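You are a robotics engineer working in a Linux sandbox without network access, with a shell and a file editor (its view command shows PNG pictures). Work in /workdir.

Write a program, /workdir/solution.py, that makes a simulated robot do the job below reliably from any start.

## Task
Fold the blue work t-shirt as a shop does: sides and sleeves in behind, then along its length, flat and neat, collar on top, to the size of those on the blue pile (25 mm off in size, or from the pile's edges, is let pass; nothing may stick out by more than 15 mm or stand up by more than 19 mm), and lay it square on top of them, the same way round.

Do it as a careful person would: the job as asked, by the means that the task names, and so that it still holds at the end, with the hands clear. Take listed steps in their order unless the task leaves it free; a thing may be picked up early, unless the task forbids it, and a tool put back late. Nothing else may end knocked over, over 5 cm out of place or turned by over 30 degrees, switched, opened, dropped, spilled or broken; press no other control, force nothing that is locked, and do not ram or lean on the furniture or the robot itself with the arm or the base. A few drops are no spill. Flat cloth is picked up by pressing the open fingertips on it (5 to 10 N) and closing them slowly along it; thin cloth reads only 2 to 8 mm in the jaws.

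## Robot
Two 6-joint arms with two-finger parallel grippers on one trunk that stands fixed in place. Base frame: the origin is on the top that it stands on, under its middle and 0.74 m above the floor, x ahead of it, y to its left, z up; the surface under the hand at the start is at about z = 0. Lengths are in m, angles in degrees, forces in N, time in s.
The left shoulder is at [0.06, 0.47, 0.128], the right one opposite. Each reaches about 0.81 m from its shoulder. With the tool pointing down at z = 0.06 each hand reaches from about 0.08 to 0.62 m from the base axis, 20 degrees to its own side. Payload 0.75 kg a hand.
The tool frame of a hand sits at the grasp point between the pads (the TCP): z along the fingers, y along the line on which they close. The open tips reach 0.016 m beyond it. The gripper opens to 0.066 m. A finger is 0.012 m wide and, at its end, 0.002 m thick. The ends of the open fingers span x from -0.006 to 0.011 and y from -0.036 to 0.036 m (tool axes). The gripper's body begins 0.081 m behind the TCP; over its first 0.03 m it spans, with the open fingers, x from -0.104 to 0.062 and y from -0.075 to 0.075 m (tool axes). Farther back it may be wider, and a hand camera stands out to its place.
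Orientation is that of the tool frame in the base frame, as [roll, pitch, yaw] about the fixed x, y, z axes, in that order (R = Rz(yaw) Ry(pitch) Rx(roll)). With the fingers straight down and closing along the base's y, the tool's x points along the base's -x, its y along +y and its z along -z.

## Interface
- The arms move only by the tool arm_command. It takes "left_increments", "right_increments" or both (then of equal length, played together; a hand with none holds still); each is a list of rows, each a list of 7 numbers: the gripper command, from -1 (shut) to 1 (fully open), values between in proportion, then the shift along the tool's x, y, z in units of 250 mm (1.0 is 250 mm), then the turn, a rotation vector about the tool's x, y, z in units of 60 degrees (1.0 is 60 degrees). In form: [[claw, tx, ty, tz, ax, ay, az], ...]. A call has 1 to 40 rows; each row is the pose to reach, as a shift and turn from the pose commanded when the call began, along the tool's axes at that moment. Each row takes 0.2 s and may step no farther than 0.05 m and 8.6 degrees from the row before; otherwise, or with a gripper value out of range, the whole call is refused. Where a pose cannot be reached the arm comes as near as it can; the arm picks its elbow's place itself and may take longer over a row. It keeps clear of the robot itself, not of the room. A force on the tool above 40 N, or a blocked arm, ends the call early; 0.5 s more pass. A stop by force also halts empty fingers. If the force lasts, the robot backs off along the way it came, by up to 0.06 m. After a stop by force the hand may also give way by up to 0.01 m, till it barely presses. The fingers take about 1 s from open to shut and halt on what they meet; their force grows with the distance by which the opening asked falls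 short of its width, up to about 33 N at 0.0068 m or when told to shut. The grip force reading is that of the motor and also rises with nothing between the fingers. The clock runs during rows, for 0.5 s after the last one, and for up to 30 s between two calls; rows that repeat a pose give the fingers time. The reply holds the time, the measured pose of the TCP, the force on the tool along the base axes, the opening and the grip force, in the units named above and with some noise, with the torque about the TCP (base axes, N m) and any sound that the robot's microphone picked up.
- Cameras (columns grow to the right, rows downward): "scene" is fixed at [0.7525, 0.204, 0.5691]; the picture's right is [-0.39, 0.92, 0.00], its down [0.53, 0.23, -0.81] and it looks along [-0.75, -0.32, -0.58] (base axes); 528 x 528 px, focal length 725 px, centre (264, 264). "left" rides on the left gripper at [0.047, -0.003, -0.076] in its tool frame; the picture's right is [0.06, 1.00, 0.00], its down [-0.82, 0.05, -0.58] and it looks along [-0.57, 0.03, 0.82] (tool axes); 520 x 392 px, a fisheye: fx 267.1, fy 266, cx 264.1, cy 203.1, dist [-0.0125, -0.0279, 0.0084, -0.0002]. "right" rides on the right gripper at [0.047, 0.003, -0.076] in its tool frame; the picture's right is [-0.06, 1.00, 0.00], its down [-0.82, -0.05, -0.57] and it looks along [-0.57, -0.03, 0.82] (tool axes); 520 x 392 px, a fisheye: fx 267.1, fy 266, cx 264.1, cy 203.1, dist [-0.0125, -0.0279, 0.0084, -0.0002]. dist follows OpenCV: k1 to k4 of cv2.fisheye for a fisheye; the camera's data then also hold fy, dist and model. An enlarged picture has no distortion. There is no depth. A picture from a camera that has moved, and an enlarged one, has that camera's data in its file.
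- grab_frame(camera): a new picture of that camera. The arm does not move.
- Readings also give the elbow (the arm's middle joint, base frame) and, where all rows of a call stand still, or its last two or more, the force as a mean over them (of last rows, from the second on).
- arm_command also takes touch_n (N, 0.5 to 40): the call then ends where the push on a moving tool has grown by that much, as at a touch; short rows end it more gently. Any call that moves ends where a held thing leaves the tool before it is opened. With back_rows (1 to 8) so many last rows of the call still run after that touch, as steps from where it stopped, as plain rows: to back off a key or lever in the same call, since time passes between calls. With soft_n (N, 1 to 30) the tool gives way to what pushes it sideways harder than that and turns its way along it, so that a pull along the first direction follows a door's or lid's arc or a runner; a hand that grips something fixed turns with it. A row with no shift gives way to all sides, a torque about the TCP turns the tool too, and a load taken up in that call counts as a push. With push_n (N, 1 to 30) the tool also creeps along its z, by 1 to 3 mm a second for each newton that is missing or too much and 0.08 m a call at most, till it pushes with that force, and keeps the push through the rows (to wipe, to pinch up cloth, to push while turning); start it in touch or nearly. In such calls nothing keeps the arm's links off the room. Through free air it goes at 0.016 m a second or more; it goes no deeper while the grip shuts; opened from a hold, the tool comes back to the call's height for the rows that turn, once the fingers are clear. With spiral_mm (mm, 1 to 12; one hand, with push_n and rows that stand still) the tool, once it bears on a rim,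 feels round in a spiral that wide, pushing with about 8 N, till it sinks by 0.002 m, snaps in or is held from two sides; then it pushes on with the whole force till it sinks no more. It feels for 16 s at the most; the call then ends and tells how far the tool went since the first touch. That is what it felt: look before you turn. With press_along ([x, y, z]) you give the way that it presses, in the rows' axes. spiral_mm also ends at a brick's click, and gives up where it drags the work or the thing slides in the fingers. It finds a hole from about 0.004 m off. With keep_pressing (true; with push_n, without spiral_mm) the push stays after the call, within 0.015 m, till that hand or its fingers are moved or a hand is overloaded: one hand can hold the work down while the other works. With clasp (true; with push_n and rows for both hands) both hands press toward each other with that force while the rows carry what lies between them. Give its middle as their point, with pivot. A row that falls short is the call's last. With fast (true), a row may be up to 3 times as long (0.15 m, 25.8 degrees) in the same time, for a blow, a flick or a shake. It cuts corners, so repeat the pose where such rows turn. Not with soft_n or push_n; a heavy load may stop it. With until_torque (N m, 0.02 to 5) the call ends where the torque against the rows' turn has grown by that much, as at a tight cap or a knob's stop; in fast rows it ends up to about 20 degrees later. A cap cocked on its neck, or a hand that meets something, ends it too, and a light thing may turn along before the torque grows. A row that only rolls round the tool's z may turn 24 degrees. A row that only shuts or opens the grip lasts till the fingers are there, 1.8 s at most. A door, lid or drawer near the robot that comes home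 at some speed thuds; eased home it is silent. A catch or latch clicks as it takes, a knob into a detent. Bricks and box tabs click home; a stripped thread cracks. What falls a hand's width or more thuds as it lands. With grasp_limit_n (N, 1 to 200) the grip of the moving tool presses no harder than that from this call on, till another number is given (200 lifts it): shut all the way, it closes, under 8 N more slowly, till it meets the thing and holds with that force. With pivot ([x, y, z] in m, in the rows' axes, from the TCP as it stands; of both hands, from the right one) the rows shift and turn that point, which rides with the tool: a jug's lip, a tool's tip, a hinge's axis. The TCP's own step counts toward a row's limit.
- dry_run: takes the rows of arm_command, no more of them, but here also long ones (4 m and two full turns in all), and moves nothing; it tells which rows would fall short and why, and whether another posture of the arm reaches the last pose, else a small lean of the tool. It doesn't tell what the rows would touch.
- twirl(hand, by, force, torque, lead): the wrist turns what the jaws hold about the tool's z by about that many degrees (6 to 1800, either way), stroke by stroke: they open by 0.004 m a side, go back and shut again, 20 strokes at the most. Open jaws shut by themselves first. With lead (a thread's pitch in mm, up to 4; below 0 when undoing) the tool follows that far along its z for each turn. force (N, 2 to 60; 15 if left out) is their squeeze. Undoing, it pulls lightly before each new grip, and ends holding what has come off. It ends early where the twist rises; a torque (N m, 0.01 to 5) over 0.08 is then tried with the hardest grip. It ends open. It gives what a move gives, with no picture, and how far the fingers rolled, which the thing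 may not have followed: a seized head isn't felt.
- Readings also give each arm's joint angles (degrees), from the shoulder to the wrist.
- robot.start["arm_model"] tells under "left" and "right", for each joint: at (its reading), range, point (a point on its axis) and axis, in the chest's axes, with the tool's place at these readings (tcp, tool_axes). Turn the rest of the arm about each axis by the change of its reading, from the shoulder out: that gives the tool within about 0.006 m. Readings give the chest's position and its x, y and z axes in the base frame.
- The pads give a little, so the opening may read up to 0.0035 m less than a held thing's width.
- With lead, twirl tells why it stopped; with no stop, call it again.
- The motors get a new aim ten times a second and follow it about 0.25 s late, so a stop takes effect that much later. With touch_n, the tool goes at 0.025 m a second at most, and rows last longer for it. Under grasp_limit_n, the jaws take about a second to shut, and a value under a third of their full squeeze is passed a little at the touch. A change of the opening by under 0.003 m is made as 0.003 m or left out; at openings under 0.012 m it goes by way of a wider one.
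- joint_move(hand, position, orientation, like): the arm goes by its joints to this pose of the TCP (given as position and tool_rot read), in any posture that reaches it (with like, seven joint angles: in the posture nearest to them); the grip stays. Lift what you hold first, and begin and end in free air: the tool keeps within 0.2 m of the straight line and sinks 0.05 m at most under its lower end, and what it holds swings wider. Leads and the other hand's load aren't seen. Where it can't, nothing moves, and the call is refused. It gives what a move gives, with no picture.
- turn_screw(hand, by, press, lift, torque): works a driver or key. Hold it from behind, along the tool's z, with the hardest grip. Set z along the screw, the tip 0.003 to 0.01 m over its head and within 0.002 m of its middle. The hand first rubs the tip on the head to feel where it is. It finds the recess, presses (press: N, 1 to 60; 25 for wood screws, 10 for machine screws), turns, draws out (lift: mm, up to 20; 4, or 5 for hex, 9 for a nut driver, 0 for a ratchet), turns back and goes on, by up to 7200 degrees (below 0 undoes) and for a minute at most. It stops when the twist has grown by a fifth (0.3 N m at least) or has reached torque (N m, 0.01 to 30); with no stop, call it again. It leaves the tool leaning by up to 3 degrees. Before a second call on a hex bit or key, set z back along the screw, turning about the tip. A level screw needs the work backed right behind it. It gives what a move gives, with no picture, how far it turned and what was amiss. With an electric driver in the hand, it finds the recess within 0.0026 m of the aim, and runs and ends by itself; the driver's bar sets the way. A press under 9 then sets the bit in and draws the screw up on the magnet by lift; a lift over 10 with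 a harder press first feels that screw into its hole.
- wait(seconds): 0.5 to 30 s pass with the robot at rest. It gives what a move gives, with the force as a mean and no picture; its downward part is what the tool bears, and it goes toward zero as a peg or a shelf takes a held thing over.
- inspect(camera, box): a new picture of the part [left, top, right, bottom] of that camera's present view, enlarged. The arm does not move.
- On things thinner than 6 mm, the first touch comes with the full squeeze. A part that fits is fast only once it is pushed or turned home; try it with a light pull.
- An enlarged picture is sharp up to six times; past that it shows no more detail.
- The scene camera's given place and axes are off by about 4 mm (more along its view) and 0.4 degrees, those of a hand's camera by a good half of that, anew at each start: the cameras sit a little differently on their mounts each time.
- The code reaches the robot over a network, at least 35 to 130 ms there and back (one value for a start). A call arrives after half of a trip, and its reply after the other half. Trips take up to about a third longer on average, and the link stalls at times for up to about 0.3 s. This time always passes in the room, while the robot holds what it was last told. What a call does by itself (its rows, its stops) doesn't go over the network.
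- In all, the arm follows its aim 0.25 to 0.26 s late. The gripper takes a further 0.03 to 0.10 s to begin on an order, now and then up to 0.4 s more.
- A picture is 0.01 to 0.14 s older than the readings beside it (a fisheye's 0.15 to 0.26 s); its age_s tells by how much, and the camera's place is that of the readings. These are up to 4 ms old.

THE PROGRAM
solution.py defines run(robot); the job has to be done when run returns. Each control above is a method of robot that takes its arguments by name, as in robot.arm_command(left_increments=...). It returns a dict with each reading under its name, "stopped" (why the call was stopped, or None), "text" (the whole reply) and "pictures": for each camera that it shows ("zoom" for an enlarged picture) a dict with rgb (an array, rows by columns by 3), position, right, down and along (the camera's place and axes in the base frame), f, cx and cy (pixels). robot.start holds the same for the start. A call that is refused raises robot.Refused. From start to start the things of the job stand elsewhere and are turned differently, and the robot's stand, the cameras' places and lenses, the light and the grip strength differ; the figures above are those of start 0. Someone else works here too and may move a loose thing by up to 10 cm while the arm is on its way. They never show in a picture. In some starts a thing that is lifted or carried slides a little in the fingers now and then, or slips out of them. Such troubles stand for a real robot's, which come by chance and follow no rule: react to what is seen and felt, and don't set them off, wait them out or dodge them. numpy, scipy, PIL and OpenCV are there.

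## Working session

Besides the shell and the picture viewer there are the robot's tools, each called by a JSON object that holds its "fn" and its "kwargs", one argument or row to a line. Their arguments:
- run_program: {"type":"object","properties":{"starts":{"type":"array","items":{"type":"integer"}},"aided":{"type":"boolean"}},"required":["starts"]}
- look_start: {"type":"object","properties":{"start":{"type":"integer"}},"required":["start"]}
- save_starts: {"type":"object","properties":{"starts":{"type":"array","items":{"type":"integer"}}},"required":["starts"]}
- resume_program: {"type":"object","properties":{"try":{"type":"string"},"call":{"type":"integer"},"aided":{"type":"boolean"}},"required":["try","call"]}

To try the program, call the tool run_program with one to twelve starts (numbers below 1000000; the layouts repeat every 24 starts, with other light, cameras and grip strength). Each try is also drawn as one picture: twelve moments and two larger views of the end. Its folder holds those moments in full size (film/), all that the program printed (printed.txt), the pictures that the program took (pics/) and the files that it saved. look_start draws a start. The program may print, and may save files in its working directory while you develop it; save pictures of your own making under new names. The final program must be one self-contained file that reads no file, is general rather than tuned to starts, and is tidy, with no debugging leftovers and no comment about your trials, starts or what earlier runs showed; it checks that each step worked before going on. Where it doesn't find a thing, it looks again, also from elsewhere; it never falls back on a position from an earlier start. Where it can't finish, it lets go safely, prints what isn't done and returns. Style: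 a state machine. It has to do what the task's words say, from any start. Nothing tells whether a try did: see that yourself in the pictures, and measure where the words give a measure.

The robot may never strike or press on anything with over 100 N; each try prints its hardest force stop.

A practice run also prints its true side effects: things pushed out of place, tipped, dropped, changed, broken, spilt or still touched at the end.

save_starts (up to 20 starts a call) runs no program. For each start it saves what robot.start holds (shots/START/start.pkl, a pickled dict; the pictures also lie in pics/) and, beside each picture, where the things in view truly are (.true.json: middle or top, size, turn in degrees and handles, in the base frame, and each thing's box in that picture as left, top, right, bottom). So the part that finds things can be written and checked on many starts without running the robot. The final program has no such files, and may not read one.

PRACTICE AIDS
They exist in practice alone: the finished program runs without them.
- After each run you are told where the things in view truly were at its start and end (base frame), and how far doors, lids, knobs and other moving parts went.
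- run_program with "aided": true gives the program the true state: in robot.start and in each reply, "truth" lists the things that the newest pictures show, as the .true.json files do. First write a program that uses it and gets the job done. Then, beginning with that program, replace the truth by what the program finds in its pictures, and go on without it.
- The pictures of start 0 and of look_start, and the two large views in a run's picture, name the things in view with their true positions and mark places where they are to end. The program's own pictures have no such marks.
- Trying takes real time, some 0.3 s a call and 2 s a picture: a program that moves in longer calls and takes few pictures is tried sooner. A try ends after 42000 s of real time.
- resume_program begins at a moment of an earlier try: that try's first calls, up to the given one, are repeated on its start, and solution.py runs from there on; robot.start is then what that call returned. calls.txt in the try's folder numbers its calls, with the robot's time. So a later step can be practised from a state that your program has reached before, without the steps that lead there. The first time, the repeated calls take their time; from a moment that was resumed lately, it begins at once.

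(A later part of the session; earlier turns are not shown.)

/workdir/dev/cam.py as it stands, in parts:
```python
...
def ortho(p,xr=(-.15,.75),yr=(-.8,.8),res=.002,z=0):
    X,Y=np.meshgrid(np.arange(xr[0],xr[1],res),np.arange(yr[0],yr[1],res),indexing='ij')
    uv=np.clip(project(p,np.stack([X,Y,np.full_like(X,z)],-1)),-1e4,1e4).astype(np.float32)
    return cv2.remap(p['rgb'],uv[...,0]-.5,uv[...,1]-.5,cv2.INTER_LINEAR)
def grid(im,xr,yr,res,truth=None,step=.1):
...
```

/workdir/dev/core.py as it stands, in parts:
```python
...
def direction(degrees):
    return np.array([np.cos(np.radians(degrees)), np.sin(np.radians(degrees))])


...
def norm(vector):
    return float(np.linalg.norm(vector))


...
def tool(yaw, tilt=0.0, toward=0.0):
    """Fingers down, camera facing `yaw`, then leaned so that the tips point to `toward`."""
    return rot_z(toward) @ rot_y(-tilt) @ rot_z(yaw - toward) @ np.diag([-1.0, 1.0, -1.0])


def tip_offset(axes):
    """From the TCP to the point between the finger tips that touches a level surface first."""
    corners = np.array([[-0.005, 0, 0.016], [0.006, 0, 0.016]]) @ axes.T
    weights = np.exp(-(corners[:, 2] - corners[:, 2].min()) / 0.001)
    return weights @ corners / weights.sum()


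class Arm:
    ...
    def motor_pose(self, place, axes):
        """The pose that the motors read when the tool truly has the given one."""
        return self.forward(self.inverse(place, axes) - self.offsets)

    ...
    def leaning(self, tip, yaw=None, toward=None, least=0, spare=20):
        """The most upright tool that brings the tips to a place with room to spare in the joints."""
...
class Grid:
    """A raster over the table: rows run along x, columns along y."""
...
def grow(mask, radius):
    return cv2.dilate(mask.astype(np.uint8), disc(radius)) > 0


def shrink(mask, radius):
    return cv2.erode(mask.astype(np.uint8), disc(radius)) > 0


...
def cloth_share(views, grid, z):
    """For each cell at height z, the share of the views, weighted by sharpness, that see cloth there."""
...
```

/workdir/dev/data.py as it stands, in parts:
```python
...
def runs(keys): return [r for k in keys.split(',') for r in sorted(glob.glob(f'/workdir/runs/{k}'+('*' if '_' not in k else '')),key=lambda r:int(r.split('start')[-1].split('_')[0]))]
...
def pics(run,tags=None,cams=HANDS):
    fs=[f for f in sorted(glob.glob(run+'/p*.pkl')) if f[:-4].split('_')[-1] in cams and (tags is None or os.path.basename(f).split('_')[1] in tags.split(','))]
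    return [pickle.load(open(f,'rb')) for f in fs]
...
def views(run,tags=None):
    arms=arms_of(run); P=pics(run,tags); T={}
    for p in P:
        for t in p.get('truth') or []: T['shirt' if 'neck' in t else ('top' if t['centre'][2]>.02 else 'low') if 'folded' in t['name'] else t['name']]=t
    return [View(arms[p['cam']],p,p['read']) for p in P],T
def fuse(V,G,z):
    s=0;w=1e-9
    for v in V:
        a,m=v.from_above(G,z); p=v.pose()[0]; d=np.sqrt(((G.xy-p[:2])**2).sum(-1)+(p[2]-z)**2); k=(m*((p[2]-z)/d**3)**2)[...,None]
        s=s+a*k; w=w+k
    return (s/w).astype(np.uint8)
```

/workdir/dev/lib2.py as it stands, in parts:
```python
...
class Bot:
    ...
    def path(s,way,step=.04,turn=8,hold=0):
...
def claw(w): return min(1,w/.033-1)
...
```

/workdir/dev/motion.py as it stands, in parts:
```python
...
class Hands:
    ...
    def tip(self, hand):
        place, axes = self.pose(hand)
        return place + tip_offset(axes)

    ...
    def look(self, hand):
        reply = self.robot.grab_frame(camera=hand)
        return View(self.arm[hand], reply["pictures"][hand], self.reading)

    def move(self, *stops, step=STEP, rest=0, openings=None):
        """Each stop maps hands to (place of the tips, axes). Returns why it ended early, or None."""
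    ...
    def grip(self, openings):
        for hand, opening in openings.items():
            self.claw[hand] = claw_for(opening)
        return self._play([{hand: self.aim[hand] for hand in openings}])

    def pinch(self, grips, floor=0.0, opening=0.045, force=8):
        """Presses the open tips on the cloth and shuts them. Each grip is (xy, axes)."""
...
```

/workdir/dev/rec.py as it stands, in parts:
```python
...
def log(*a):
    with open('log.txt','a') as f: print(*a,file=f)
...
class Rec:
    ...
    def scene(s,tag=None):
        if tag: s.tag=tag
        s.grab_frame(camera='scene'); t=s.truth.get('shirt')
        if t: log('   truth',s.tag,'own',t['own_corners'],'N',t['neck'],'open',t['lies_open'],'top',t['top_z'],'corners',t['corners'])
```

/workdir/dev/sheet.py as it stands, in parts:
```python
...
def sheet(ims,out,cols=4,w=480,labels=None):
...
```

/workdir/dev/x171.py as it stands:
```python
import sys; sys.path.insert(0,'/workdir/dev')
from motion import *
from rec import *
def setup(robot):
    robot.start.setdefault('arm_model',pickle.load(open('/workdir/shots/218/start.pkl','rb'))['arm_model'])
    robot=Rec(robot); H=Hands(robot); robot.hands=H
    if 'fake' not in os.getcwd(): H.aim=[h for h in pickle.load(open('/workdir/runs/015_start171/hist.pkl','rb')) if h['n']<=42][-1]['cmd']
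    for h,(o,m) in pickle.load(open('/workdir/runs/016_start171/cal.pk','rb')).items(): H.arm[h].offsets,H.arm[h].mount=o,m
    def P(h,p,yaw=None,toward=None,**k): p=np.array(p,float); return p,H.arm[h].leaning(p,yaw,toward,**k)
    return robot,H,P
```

View /workdir/viz/s.png

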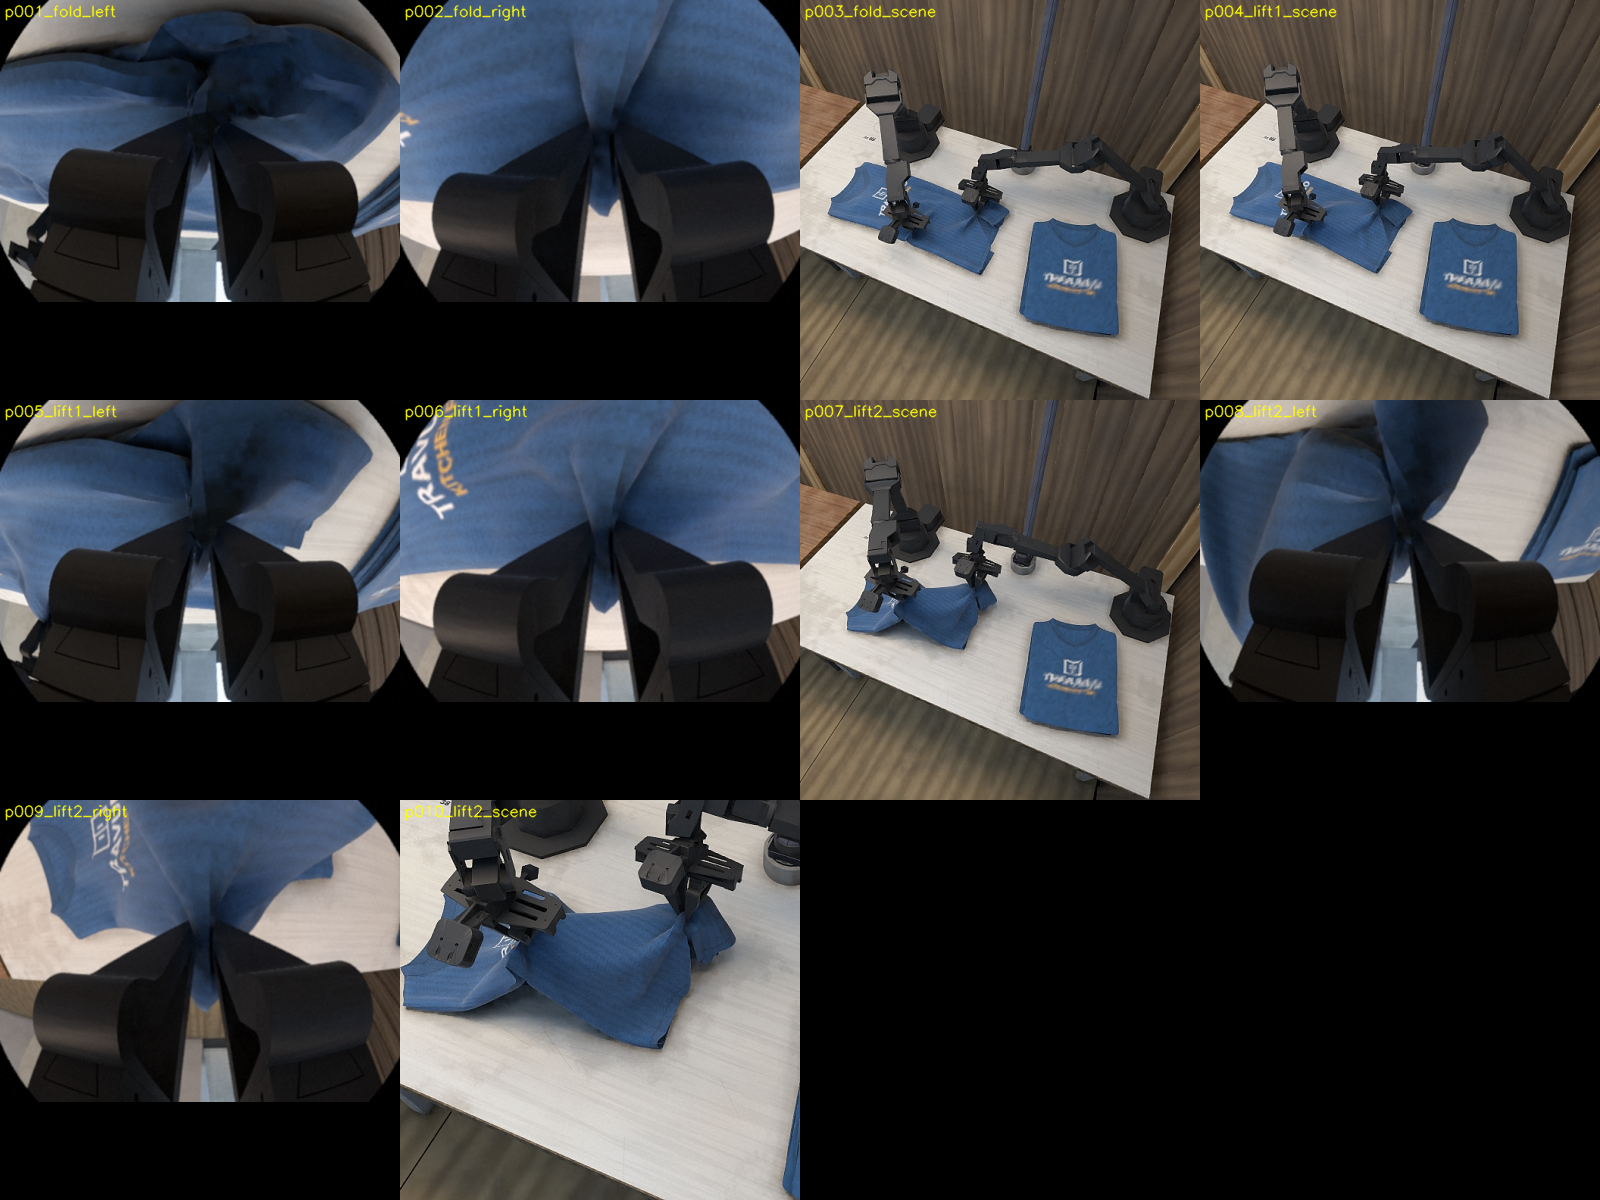

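```bash
cd /workdir && cp runs/016_start171/cal.pk runs/015_start171/ && python3 - <<'E'
import sys; sys.path.insert(0,'/workdir/dev')
from data import *
r=runs('015_start171')[0]
V,T=views(r,'laid,side'); xr,yr=(.05,.66),(-.75,.2); G=Grid(xr,yr,.0012); a=cam.grid(fuse(V,G,.003),xr,yr,.0012,list(T.values()))
ims=[a]
for k in ('171','64','112','136','58','43'):
    p=pics(runs('015_start'+k)[0],'laid',('scene',))[0]
    ims.append(cam.grid(cam.ortho(p,xr,yr,.0012,.003),xr,yr,.0012,p['truth']))
sheet(ims[:6],'viz/s.png',2,790)
E
grep -n "" runs/015_start171/calls.txt | sed -n 22,28p
```

```text
22:22 34.1 s arm_command
23:23 36.7 s arm_command
24:24 36.7 s grab_frame
25:25 36.8 s grab_frame
26:26 36.9 s grab_frame
27:27 40.1 s arm_command
28:28 40.1 s grab_frame
```

View /workdir/viz/s.png

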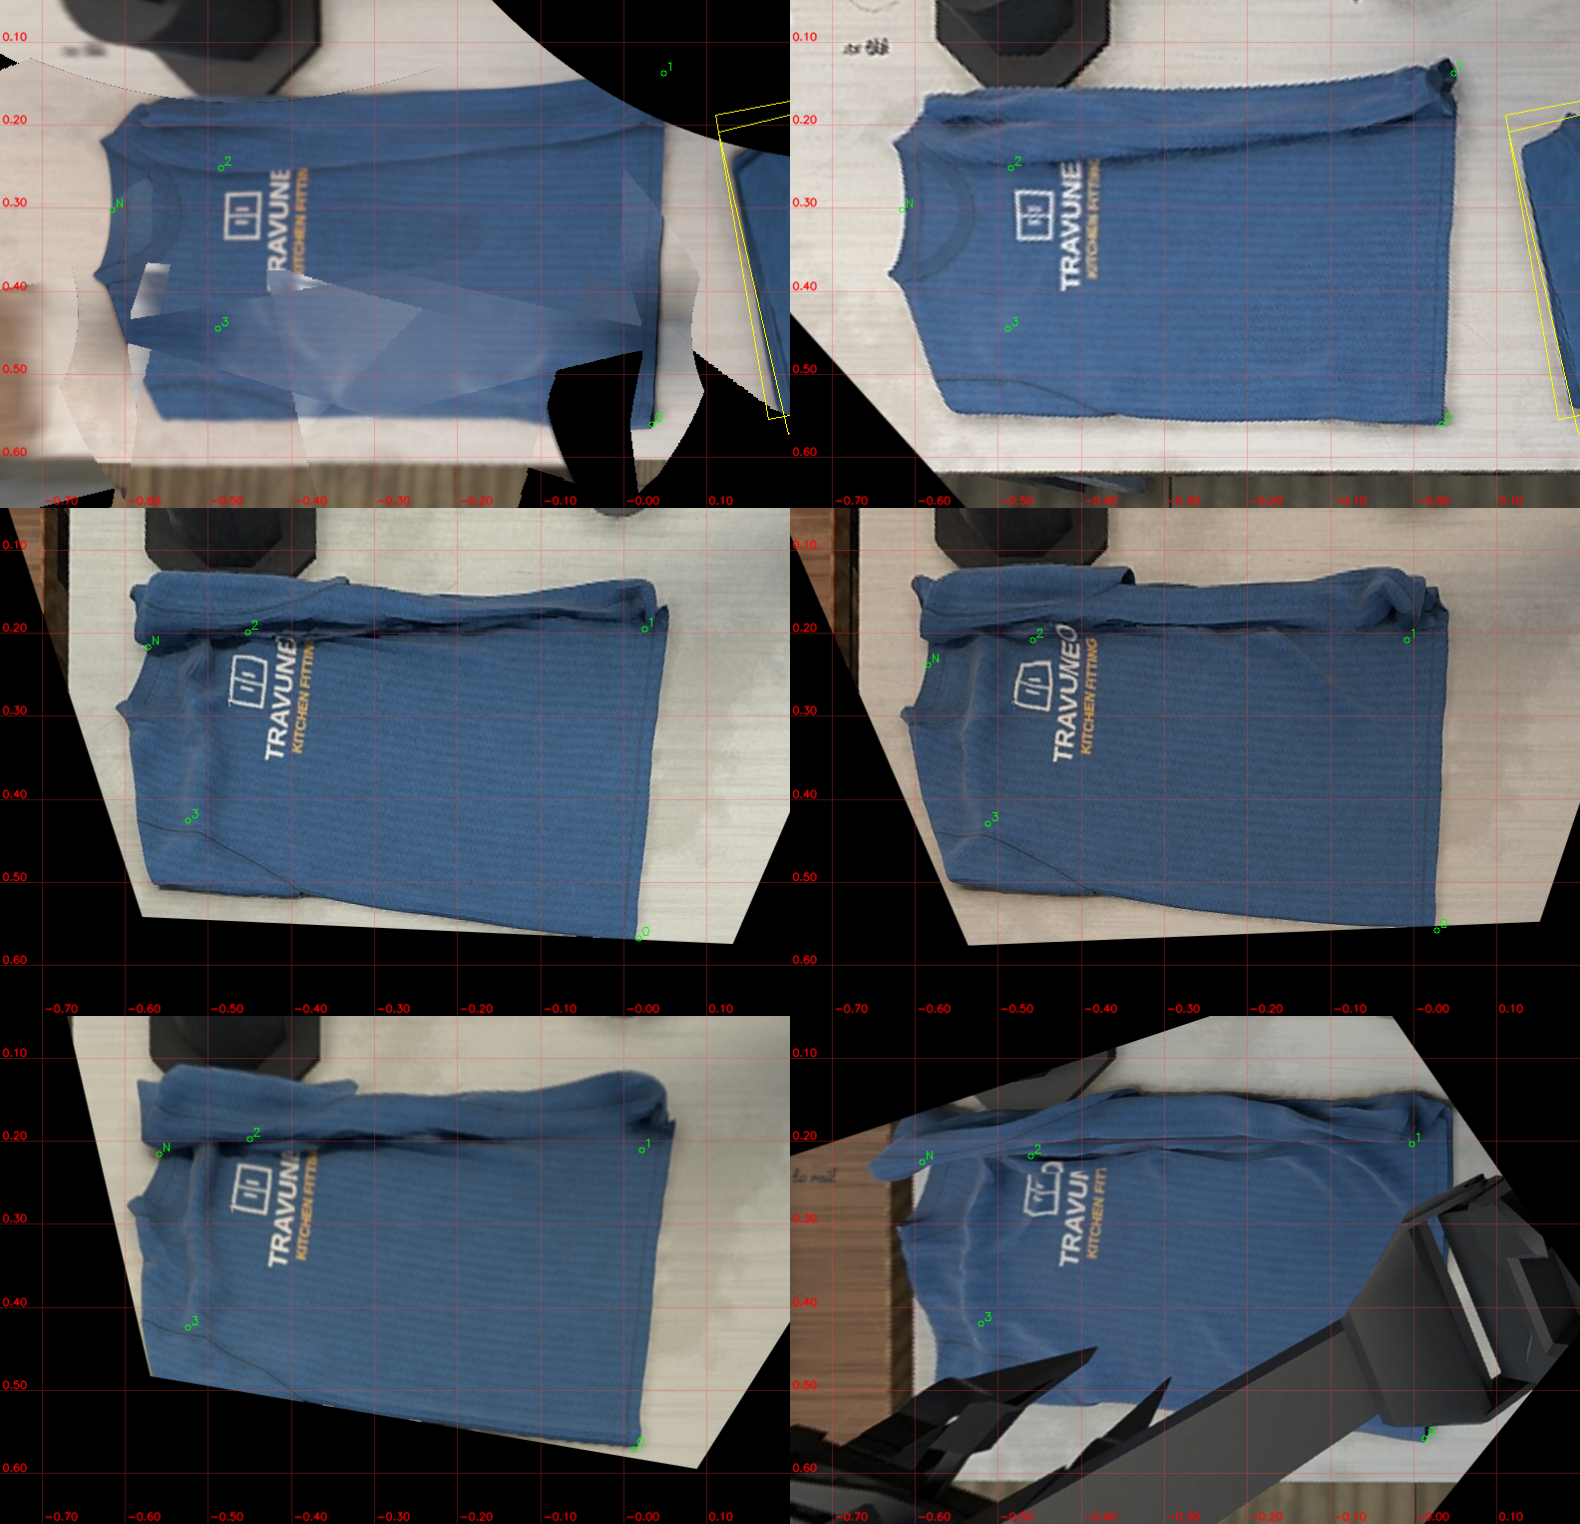

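```bash
cd /workdir && sed -i 's/def setup(robot):/def setup(robot,n=42):/; s/h\[.n.\]<=42/h["n"]<=n/' dev/x171.py && cat >> dev/x171.py <<'E'
def save(robot,H,name): pickle.dump((H.aim,H.claw),open(f'{name}_{robot.n}.pk','wb'))
def hang3(robot,H,P,V,inset=.045,opening=.066,force=11,length=.365,spread=.004):
    G=Grid((.1,.62),(-.7,.1),.002); M=cloth_share(V,G,.004)>.5; M=shrink(grow(M,12),12); M=grow(shrink(M,2),2)
    top=G.xy[0,:,1][M.any(0)].min(); yf=top+length; xs=G.xy[:,0,0][M[:,int((yf+.7)/.002)]]; log('top',top,'edges',xs.min(),xs.max())
    if 'fake' in os.getcwd(): pass
    A=np.array([xs.min()+inset,yf]); B=np.array([xs.max()-inset,yf])
    T={LEFT:(A,tool(0,26,0)),RIGHT:(B,tool(180))}
    robot.tag='fold'
    H.move({h:(at(xy+[0,.05 if h==LEFT else -.1],.13),R) for h,(xy,R) in T.items()})
    H.pinch(T,floor=.004,opening=opening,force=force); [H.look(h) for h in HANDS]; robot.scene()
    D=norm(H.tip(LEFT)[:2]-H.tip(RIGHT)[:2])+spread; log('D',D,H.tip(LEFT),H.tip(RIGHT))
    def Y(c,th,z):
        l=at(np.array(c)+direction(th)*D/2,z); r=at(np.array(c)-direction(th)*D/2,z)
        return {LEFT:P(LEFT,l,th-180,least=26),RIGHT:P(RIGHT,r,th)}
    m=(A+B)/2; yc=-.08
    H.move(Y(m,180,.10),Y(m+[-.02,.02],175,.25),step=.04); robot.scene('lift2')
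    H.move(Y([.28,-.05],160,.38),Y([.21,yc],90,.38),rest=2); robot.scene('hang3')
    H.move(Y([.16,yc],90,.355),Y([.17,yc],90,.335),Y([.33,yc],90,.18),step=.03); robot.scene('half')
    H.move(Y([.50,yc],90,.02),step=.03); robot.scene('down3')
    H.grip({h:.03 for h in HANDS})
    H.move(Y([.515,yc],90,.12),{LEFT:P(LEFT,(.3,.1,.25),-90),RIGHT:P(RIGHT,(.3,-.25,.25),90)},rest=1); robot.scene('end'); [H.look(h) for h in HANDS]
    for x in (.27,.5): H.move({LEFT:P(LEFT,(.3,.35,.25),-90),RIGHT:P(RIGHT,(x,-.12,.25),0)},rest=1); H.look(RIGHT)
E
cat > solution.py <<'E'
import sys; sys.path.insert(0,'/workdir/dev')
from x171 import *
import x171
def run(robot):
    robot,H,P=setup(robot,26); robot.tag='side'
    PS=np.array([.447,-.592]); PH=np.array([.478,.02])
    T={LEFT:(PH,H.arm[LEFT].leaning(at(PH,.08),-90,-90)),RIGHT:(PS,tool(90))}
    H.move({h:(at(xy,.12),R) for h,(xy,R) in T.items()})
    H.pinch(T,opening=.045)
    D=norm(H.tip(LEFT)[:2]-H.tip(RIGHT)[:2])+.022; yl=.225; x1=.18
    def X(x,z,dx=0,dz=0,D=D,y=yl): return {LEFT:P(LEFT,(x+dx,y,z+dz),-90),RIGHT:P(RIGHT,(x,y-D,z),90)}
    H.move(X(.46,.11,D=D-.02,y=.03),X(.38,.35,D=D-.01,y=.05),X(.37,.52,y=.1),X(.37,.51)); robot.scene('hang2')
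    H.move(X(.37,.475,dz=.02),X(x1,.305,.01,.015),step=.03); robot.scene('flap1')
    H.move(X(x1+.155,.165,.0,.025),X(x1+.30,.012,-.01,.04),step=.03); robot.scene('down')
    H.move(X(x1+.30,.012,-.01,.04,D-.02,yl-.01))
    H.grip({h:.03 for h in HANDS})
    V=[]; robot.tag='strip'; H.move(X(x1+.31,.12,-.01,.04))
    for l,r in (((.45,.15,.3),(.45,-.4,.28)),((.3,.15,.3),(.27,-.35,.28)),((.35,.3,.25),(.33,-.12,.28))):
        H.move({LEFT:P(LEFT,l,-90),RIGHT:P(RIGHT,r,90 if r[1]<-.3 else 0)},rest=1); V+=[H.look(h) for h in HANDS]
    robot.scene(); save(robot,H,'strip')
    if 'fake' in os.getcwd(): x171.cloth_share=lambda V,G,z:(abs(G.xy[...,0]-.345)<.14)&(G.xy[...,1]>-.45)
    hang3(robot,H,P,V)
E
python3 dev/fake.py 171
```

```text
== 171
time 52.0
```

{"fn": "resume_program", "kwargs": {
  "try": "015_start171",
  "call": 26,
  "aided": true
}}

```text
start 171: the program ran to its end; ended at 99 s after 47 calls; force stops 0; side effects: none; picture: runs/021_start171/film.png
truly, at the start (base frame, m): blue work t-shirt middle [0.333, -0.264, 0.021], its own corners (two of the hem, then the upper outer ends) [[0.562, -0.092, 0.012], [0.488, -0.238, 0.002], [0.258, -0.437, 0.008], [0.354, -0.193, 0.035]], the middle of its top edge [0.288, -0.46, 0.002], 23% lying open; folded blue work t-shirt middle [0.358, 0.295, 0.029], turned 103.0 degrees; folded blue work t-shirt middle [0.346, 0.283, 0.009], turned 100.0 degrees
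truly, at the end (base frame, m): blue work t-shirt middle [0.36, -0.072, 0.012], its own corners (two of the hem, then the upper outer ends) [[0.217, -0.181, 0.005], [0.212, -0.001, 0.004], [0.266, -0.021, 0.006], [0.273, -0.108, 0.007]], the middle of its top edge [0.174, -0.08, 0.002], 30% lying open; folded blue work t-shirt middle [0.358, 0.295, 0.029], turned 103.0 degrees; folded blue work t-shirt middle [0.346, 0.283, 0.009], turned 100.0 degrees
```

```bash
cd /workdir && cut -c1-190 runs/021_start171/log.txt && cat > dev/show3.py <<'E'
import sys; sys.path.insert(0,'/workdir/dev')
from data import *
r=runs(sys.argv[1])[0]; tags=sys.argv[2]; row=[]
V,T=views(r,'strip')
if V: xr,yr=(.1,.6),(-.55,.35); G=Grid(xr,yr,.001); row.append(cam.grid(fuse(V,G,.004),xr,yr,.001,list(T.values())))
V,T=views(r,'end'); xr,yr=(.1,.6),(-.35,.25); G=Grid(xr,yr,.001); row.append(cam.grid(fuse(V,G,.015),xr,yr,.001,list(T.values())))
S=[cv2.resize(p['rgb'][90:390,70:370],(375,375),interpolation=2) for p in pics(r,tags,('scene',))]
while len(S)%4: S.append(S[0]*0)
top=np.hstack(row); top=np.pad(top,((0,0),(0,max(0,1500-top.shape[1])),(0,0)))[:,:1500]
cv2.imwrite('viz/s.png',np.vstack([top]+[np.hstack(S[i:i+4]) for i in range(0,len(S),4)])[...,::-1])
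E
python3 dev/show3.py 021 flap1,strip,fold,lift2,hang3,half,down3,end
```

```text
[1 t=39.8 real=29] side L[0.478 0.027 0.136] F[-13  12  -5] w0.0457 R[ 0.445 -0.59   0.138] F[-8  2  0] w0.0457 
[2 t=41.0 real=38] side L[0.478 0.025 0.047] F[ 1 -1  2] w0.0457 R[ 0.448 -0.592  0.048] F[0 0 2] w0.0457 
[3 t=42.5 real=52] side L[0.478 0.021 0.019] F[1 0 8] w0.0455 R[ 0.449 -0.592  0.019] F[-4  0  8] w0.0440 
[4 t=48.1 real=120] side L[0.475 0.019 0.019] F[-1  0  7] w0.0047 R[ 0.449 -0.592  0.018] F[-3  1  8] w0.0035 
[5 t=51.9 real=158] side L[0.358 0.224 0.517] F[ 1  0 -6] w0.0045 R[ 0.36  -0.406  0.523] F[ 7  2 12] w0.0035 
   truth hang2 own [[0.392, 0.242, 0.451], [0.367, 0.229, 0.127], [0.352, -0.315, 0.018], [0.385, -0.314, 0.307]] N [0.37, -0.427, 0.376] open 0.13 top 0.52 corners [[0.368, -0.455, 0.301], 
[7 t=54.9 real=186] hang2 L[0.191 0.227 0.336] F[ 2 -6  4] w0.0045 R[ 0.182 -0.411  0.323] F[2 0 3] w0.0032 
   truth flap1 own [[0.212, 0.248, 0.259], [0.302, 0.234, 0.041], [0.362, -0.292, 0.001], [0.21, -0.302, 0.108]] N [0.187, -0.427, 0.172] open 0.3 top 0.334 corners [[0.337, -0.334, 0.015], 
[9 t=58.7 real=230] flap1 L[0.465 0.227 0.072] F[-9  5  1] w0.0045 R[ 0.478 -0.403  0.032] F[-8 -1  2] w0.0032 
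   truth down own [[0.433, 0.247, 0.041], [0.303, 0.231, 0.041], [0.37, -0.293, 0.001], [0.316, -0.299, 0.007]] N [0.351, -0.428, 0.002] open 0.54 top 0.071 corners [[0.478, -0.422, 0.009], 
[11 t=59.7 real=245] down L[0.468 0.22  0.072] F[-8  7  0] w0.0045 R[ 0.48  -0.397  0.031] F[-8 -1  0] w0.0032 
[12 t=61.3 real=264] down L[0.468 0.221 0.072] F[1 0 1] w0.0305 R[ 0.48  -0.398  0.031] F[-1 -1  0] w0.0302 
[13 t=62.5 real=278] strip L[0.477 0.228 0.166] F[ 1 -1 -4] w0.0305 R[ 0.489 -0.406  0.127] F[ 2  0 -4] w0.0302 
[14 t=64.0 real=279] strip L[0.445 0.149 0.306] F[-1  0 -4] w0.0305 R[ 0.452 -0.401  0.288] F[ 1  0 -4] w0.0302 
[17 t=65.8 real=282] strip L[0.3   0.149 0.311] F[ 6 -9  5] w0.0305 R[ 0.274 -0.351  0.297] F[6 3 4] w0.0302 
[20 t=69.0 real=285] strip L[0.348 0.303 0.267] F[ 8 -5  4] w0.0305 R[ 0.33  -0.122  0.296] F[-5 -9 -6] w0.0302 
   truth strip own [[0.431, 0.243, 0.041], [0.303, 0.23, 0.041], [0.37, -0.293, 0.001], [0.316, -0.298, 0.007]] N [0.352, -0.426, 0.002] open 0.54 top 0.064 corners [[0.492, -0.401, 0.008], 
top -0.44599999999999973 edges 0.22600000000000012 0.4820000000000003
[24 t=74.4 real=291] fold L[ 0.27  -0.025  0.148] F[-3 13 -2] w0.0305 R[ 0.436 -0.18   0.151] F[0 0 4] w0.0302 
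[25 t=75.8 real=292] fold L[ 0.272 -0.078  0.053] F[ 0 -1  3] w0.0660 R[ 0.437 -0.08   0.05 ] F[0 1 4] w0.0660 
[26 t=76.7 real=299] fold L[ 0.273 -0.08   0.026] F[ 0 -2  9] w0.0660 R[ 0.438 -0.079  0.021] F[0 0 9] w0.0660 
[27 t=79.1 real=342] fold L[ 0.273 -0.081  0.026] F[ 1 -7  9] w0.0063 R[ 0.438 -0.078  0.02 ] F[-2 -1 11] w0.0057 
   truth fold own [[0.434, 0.219, 0.041], [0.298, 0.205, 0.041], [0.373, -0.274, 0.001], [0.317, -0.277, 0.007]] N [0.352, -0.404, 0.002] open 0.5 top 0.065 corners [[0.496, -0.375, 0.008], 
D 0.167972785422495 [ 0.275 -0.082  0.001] [ 0.439 -0.08   0.001]
[31 t=81.5 real=385] fold L[ 0.256 -0.043  0.247] F[ 1 -2 -4] w0.0060 R[ 0.418 -0.069  0.25 ] F[ 1  2 -4] w0.0057 
   truth lift2 own [[0.446, 0.073, 0.002], [0.305, 0.081, 0.002], [0.313, -0.05, 0.001], [0.314, -0.096, 0.022]] N [0.322, -0.217, 0.002] open 0.25 top 0.265 corners [[0.486, 0.071, 0.006], 
[33 t=85.0 real=433] lift2 L[0.207 0.006 0.386] F[  3 -15  10] w0.0053 R[ 0.21  -0.16   0.392] F[4 8 5] w0.0057 
   truth hang3 own [[0.238, -0.15, 0.064], [0.214, -0.023, 0.063], [0.211, -0.039, 0.129], [0.176, -0.114, 0.144]] N [0.172, -0.103, 0.048] open 0.07 top 0.401 corners [[0.266, -0.195, 0.075
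[35 t=88.1 real=477] hang3 L[0.324 0.008 0.198] F[ 0 -4  3] w0.0053 R[ 0.329 -0.164  0.196] F[-6 -6 -5] w0.0055 
   truth half own [[0.185, -0.181, 0.005], [0.168, -0.015, 0.004], [0.226, -0.028, 0.006], [0.238, -0.111, 0.006]] N [0.133, -0.091, 0.003] open 0.19 top 0.206 corners [[0.344, -0.212, 0.098
[37 t=90.3 real=514] half L[0.489 0.007 0.037] F[-9 10  1] w0.0053 R[ 0.497 -0.161  0.038] F[-10  -7   0] w0.0057 
   truth down3 own [[0.217, -0.181, 0.005], [0.211, -0.002, 0.004], [0.266, -0.021, 0.006], [0.273, -0.109, 0.008]] N [0.173, -0.08, 0.002] open 0.29 top 0.049 corners [[0.51, -0.196, 0.022]
[39 t=91.4 real=531] down3 L[0.493 0.007 0.037] F[-4  4  2] w0.0302 R[ 0.499 -0.164  0.038] F[-7 -5  2] w0.0295 
[40 t=94.0 real=549] down3 L[0.3   0.102 0.26 ] F[ 4 -7  1] w0.0302 R[ 0.306 -0.252  0.263] F[6 4 3] w0.0297 
   truth end own [[0.217, -0.181, 0.005], [0.212, -0.001, 0.004], [0.266, -0.021, 0.006], [0.273, -0.108, 0.007]] N [0.174, -0.08, 0.002] open 0.3 top 0.042 corners [[0.521, -0.2, 0.026], [0
[44 t=97.2 real=553] end L[0.3   0.354 0.268] F[ 6 -4  3] w0.0302 R[ 0.271 -0.122  0.265] F[-4 -8 -6] w0.0297 
[46 t=99.3 real=555] end L[0.3   0.354 0.268] F[ 6 -4  4] w0.0302 R[ 0.5   -0.122  0.267] F[-4 -3 -2] w0.0297 
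```

View /workdir/viz/s.png

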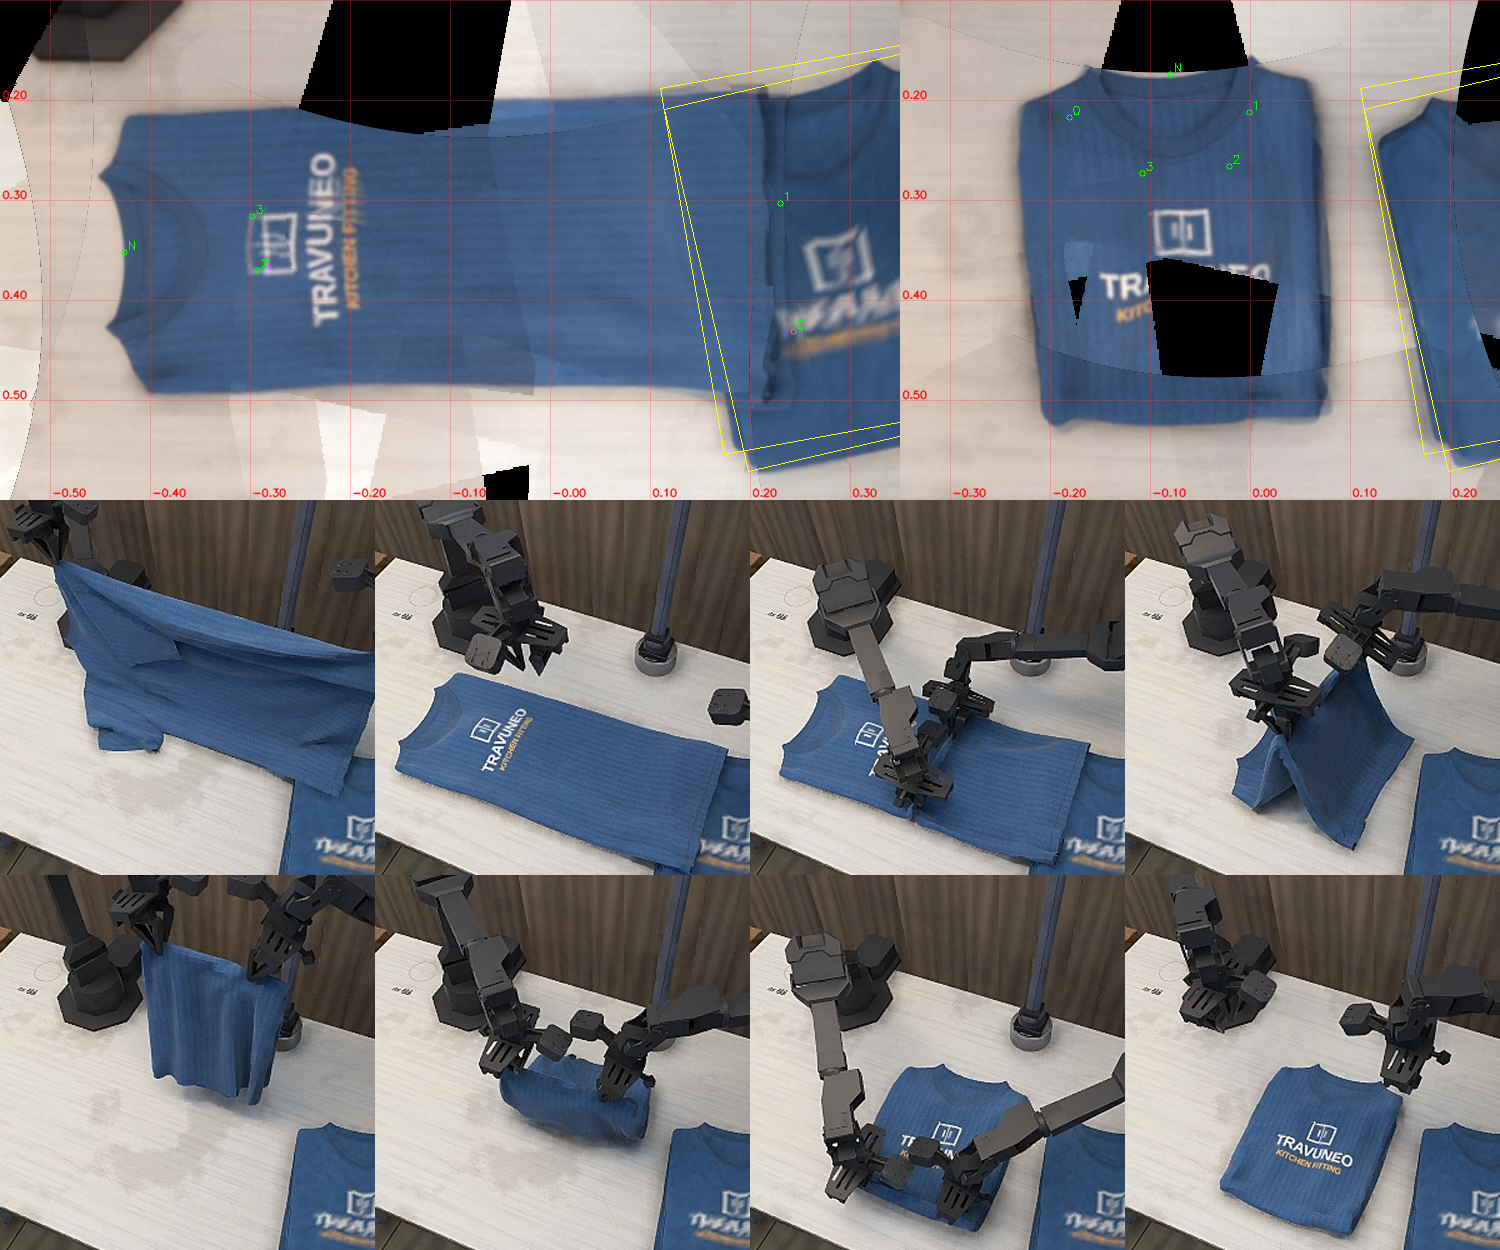

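```bash
cd /workdir && cp solution.py dev/exp021.py
grep -c . runs/021_start171/calls.txt; sed -n 61,66p runs/021_start171/calls.txt
cat > solution.py <<'E'
import sys; sys.path.insert(0,'/workdir/dev')
from x171 import *
def run(robot):
    robot,H,P=setup(robot,26); D=.167972785; yc=-.08
    def Y(c,th,z):
        l=at(np.array(c)+direction(th)*D/2,z); r=at(np.array(c)-direction(th)*D/2,z)
        return {LEFT:P(LEFT,l,th-180,least=26),RIGHT:P(RIGHT,r,th)}
    for h,(p,R) in Y([.5,yc],90,.02).items(): H.aim[h]=H.arm[h].motor_pose(p-tip_offset(R),R); H.claw[h]=-1
    H.grip({h:.02 for h in HANDS}); robot.scene('open')
    H.move(Y([.515,yc],90,.016),Y([.56,yc],90,.016),step=.02); robot.scene('swept')
    H.move(Y([.56,yc],90,.1),{LEFT:P(LEFT,(.3,.3,.25),-90),RIGHT:P(RIGHT,(.5,-.12,.2),0)},rest=1); robot.scene('end'); H.look(RIGHT)
    H.move({RIGHT:(np.array([.47,-.33,.04]),tool(90,40,90))},openings={RIGHT:.066},rest=1); robot.tag='profile'; H.look(RIGHT)
    H.move({RIGHT:P(RIGHT,(.51,-.17,.07),90)})
    for y in (-.175,-.11):
        R=tool(90,10,90)
        H.move({RIGHT:(np.array([.51,y,.06]),R)},{RIGHT:(np.array([.51,y,-.004]),R)},rest=2,openings={RIGHT:.02}); robot.scene('press')
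        H.move({RIGHT:(np.array([.51,y,.07]),R)}); robot.scene('pressed')
    H.move({RIGHT:P(RIGHT,(.47,-.33,.12),90)},{RIGHT:(np.array([.47,-.33,.04]),tool(90,40,90))},openings={RIGHT:.066},rest=1); robot.scene('profile'); H.look(RIGHT)
E
python3 dev/fake.py 171 | tail -3
```

```text
73
61 88.1 s arm_command
62 88.1 s grab_frame
63 90.3 s arm_command
64 90.4 s grab_frame
65 91.4 s arm_command
66 94.0 s arm_command
  call 10 jump right [-34. -59. 114.  15. 106. -27.] [-139.  -63.  121.   31.  144. -118.] [ 0.15 -0.47  0.3 ]
  call 10 jump right [-139.  -63.  121.   31.  144. -118.] [-165.  -62.  128.   15.  152. -154.] [ 0.15 -0.47  0.29]
time 19.0
```

{"fn": "resume_program", "kwargs": {
  "try": "021_start171",
  "call": 64,
  "aided": true
}}

```text
start 171: the program ran to its end; ended at 115 s after 21 calls; force stops 0; side effects: none; picture: runs/022_start171/film.png
truly, at the start (base frame, m): blue work t-shirt middle [0.333, -0.264, 0.021], its own corners (two of the hem, then the upper outer ends) [[0.562, -0.092, 0.012], [0.488, -0.238, 0.002], [0.258, -0.437, 0.008], [0.354, -0.193, 0.035]], the middle of its top edge [0.288, -0.46, 0.002], 23% lying open; folded blue work t-shirt middle [0.358, 0.295, 0.029], turned 103.0 degrees; folded blue work t-shirt middle [0.346, 0.283, 0.009], turned 100.0 degrees
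truly, at the end (base frame, m): blue work t-shirt middle [0.413, -0.073, 0.011], its own corners (two of the hem, then the upper outer ends) [[0.27, -0.183, 0.005], [0.263, -0.002, 0.004], [0.317, -0.022, 0.006], [0.325, -0.11, 0.008]], the middle of its top edge [0.229, -0.082, 0.002], 30% lying open; folded blue work t-shirt middle [0.358, 0.295, 0.029], turned 103.0 degrees; folded blue work t-shirt middle [0.346, 0.283, 0.009], turned 100.0 degrees
```

```bash
cd /workdir && cut -c1-330 runs/022_start171/log.txt | sed 's/own.*open/open/' && python3 - <<'E'
import sys; sys.path.insert(0,'/workdir/dev')
from data import *
r=runs('022')[0]
S=[cv2.resize(p['rgb'][190:390,130:330],(390,390),interpolation=2) for p in pics(r,'open,swept,end,pressed',('scene',))][:4]
Q=[cv2.resize(p['rgb'],(520,392)) for p in pics(r)]
cv2.imwrite('viz/s.png',np.vstack([np.hstack(S),np.hstack(Q)])[...,::-1])
E
```

```text
[1 t=96.0 real=80]  L[0.492 0.007 0.037] F[-3  4  1] w0.0203 R[ 0.499 -0.164  0.038] F[-7 -4  1] w0.0198 
   truth open open 0.3 top 0.046 corners [[0.516, -0.198, 0.032], [0.504, 0.07, 0.028], [0.175, 0.056, 0.011], [0.205, -0.231, 0.005]]
[3 t=97.5 real=105] open L[0.549 0.006 0.035] F[-2  0  2] w0.0203 R[ 0.555 -0.162  0.034] F[-12  -8   1] w0.0198 
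   truth swept open 0.3 top 0.039 corners [[0.574, -0.196, 0.025], [0.564, 0.071, 0.031], [0.229, 0.056, 0.011], [0.258, -0.232, 0.008]]
[5 t=101.0 real=137] swept L[0.301 0.302 0.267] F[ 6 -4  4] w0.0203 R[ 0.503 -0.122  0.202] F[9 8 2] w0.0198 
   truth end open 0.3 top 0.039 corners [[0.577, -0.201, 0.023], [0.562, 0.073, 0.031], [0.229, 0.056, 0.01], [0.259, -0.233, 0.007]]
[8 t=104.7 real=141] end R[ 0.468 -0.335  0.057] F[1 0 2] w0.0660 
[10 t=106.3 real=142] profile R[ 0.508 -0.168  0.087] F[-10  -7  -1] w0.0660 
[11 t=108.1 real=159] profile R[ 0.514 -0.173  0.024] F[ 4  2 15] w0.0203 
   truth press open 0.3 top 0.039 corners [[0.576, -0.203, 0.02], [0.563, 0.074, 0.031], [0.229, 0.055, 0.01], [0.262, -0.235, 0.008]]
[13 t=109.2 real=176] press R[ 0.508 -0.176  0.07 ] F[ 2  1 -4] w0.0200 
   truth pressed open 0.3 top 0.039 corners [[0.576, -0.203, 0.02], [0.562, 0.073, 0.031], [0.229, 0.055, 0.01], [0.261, -0.234, 0.007]]
[15 t=111.0 real=190] pressed R[ 0.51  -0.106  0.02 ] F[ 6  5 12] w0.0203 
   truth press open 0.3 top 0.039 corners [[0.576, -0.201, 0.023], [0.563, 0.074, 0.031], [0.229, 0.055, 0.01], [0.261, -0.234, 0.008]]
[17 t=112.3 real=205] press R[ 0.507 -0.109  0.069] F[ 2  2 -6] w0.0200 
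   truth pressed open 0.3 top 0.039 corners [[0.577, -0.202, 0.02], [0.562, 0.073, 0.031], [0.229, 0.055, 0.01], [0.261, -0.234, 0.007]]
[19 t=115.2 real=207] pressed R[ 0.467 -0.335  0.057] F[0 1 2] w0.0658 
   truth profile open 0.3 top 0.039 corners [[0.577, -0.202, 0.02], [0.562, 0.073, 0.031], [0.229, 0.055, 0.01], [0.261, -0.234, 0.007]]
```

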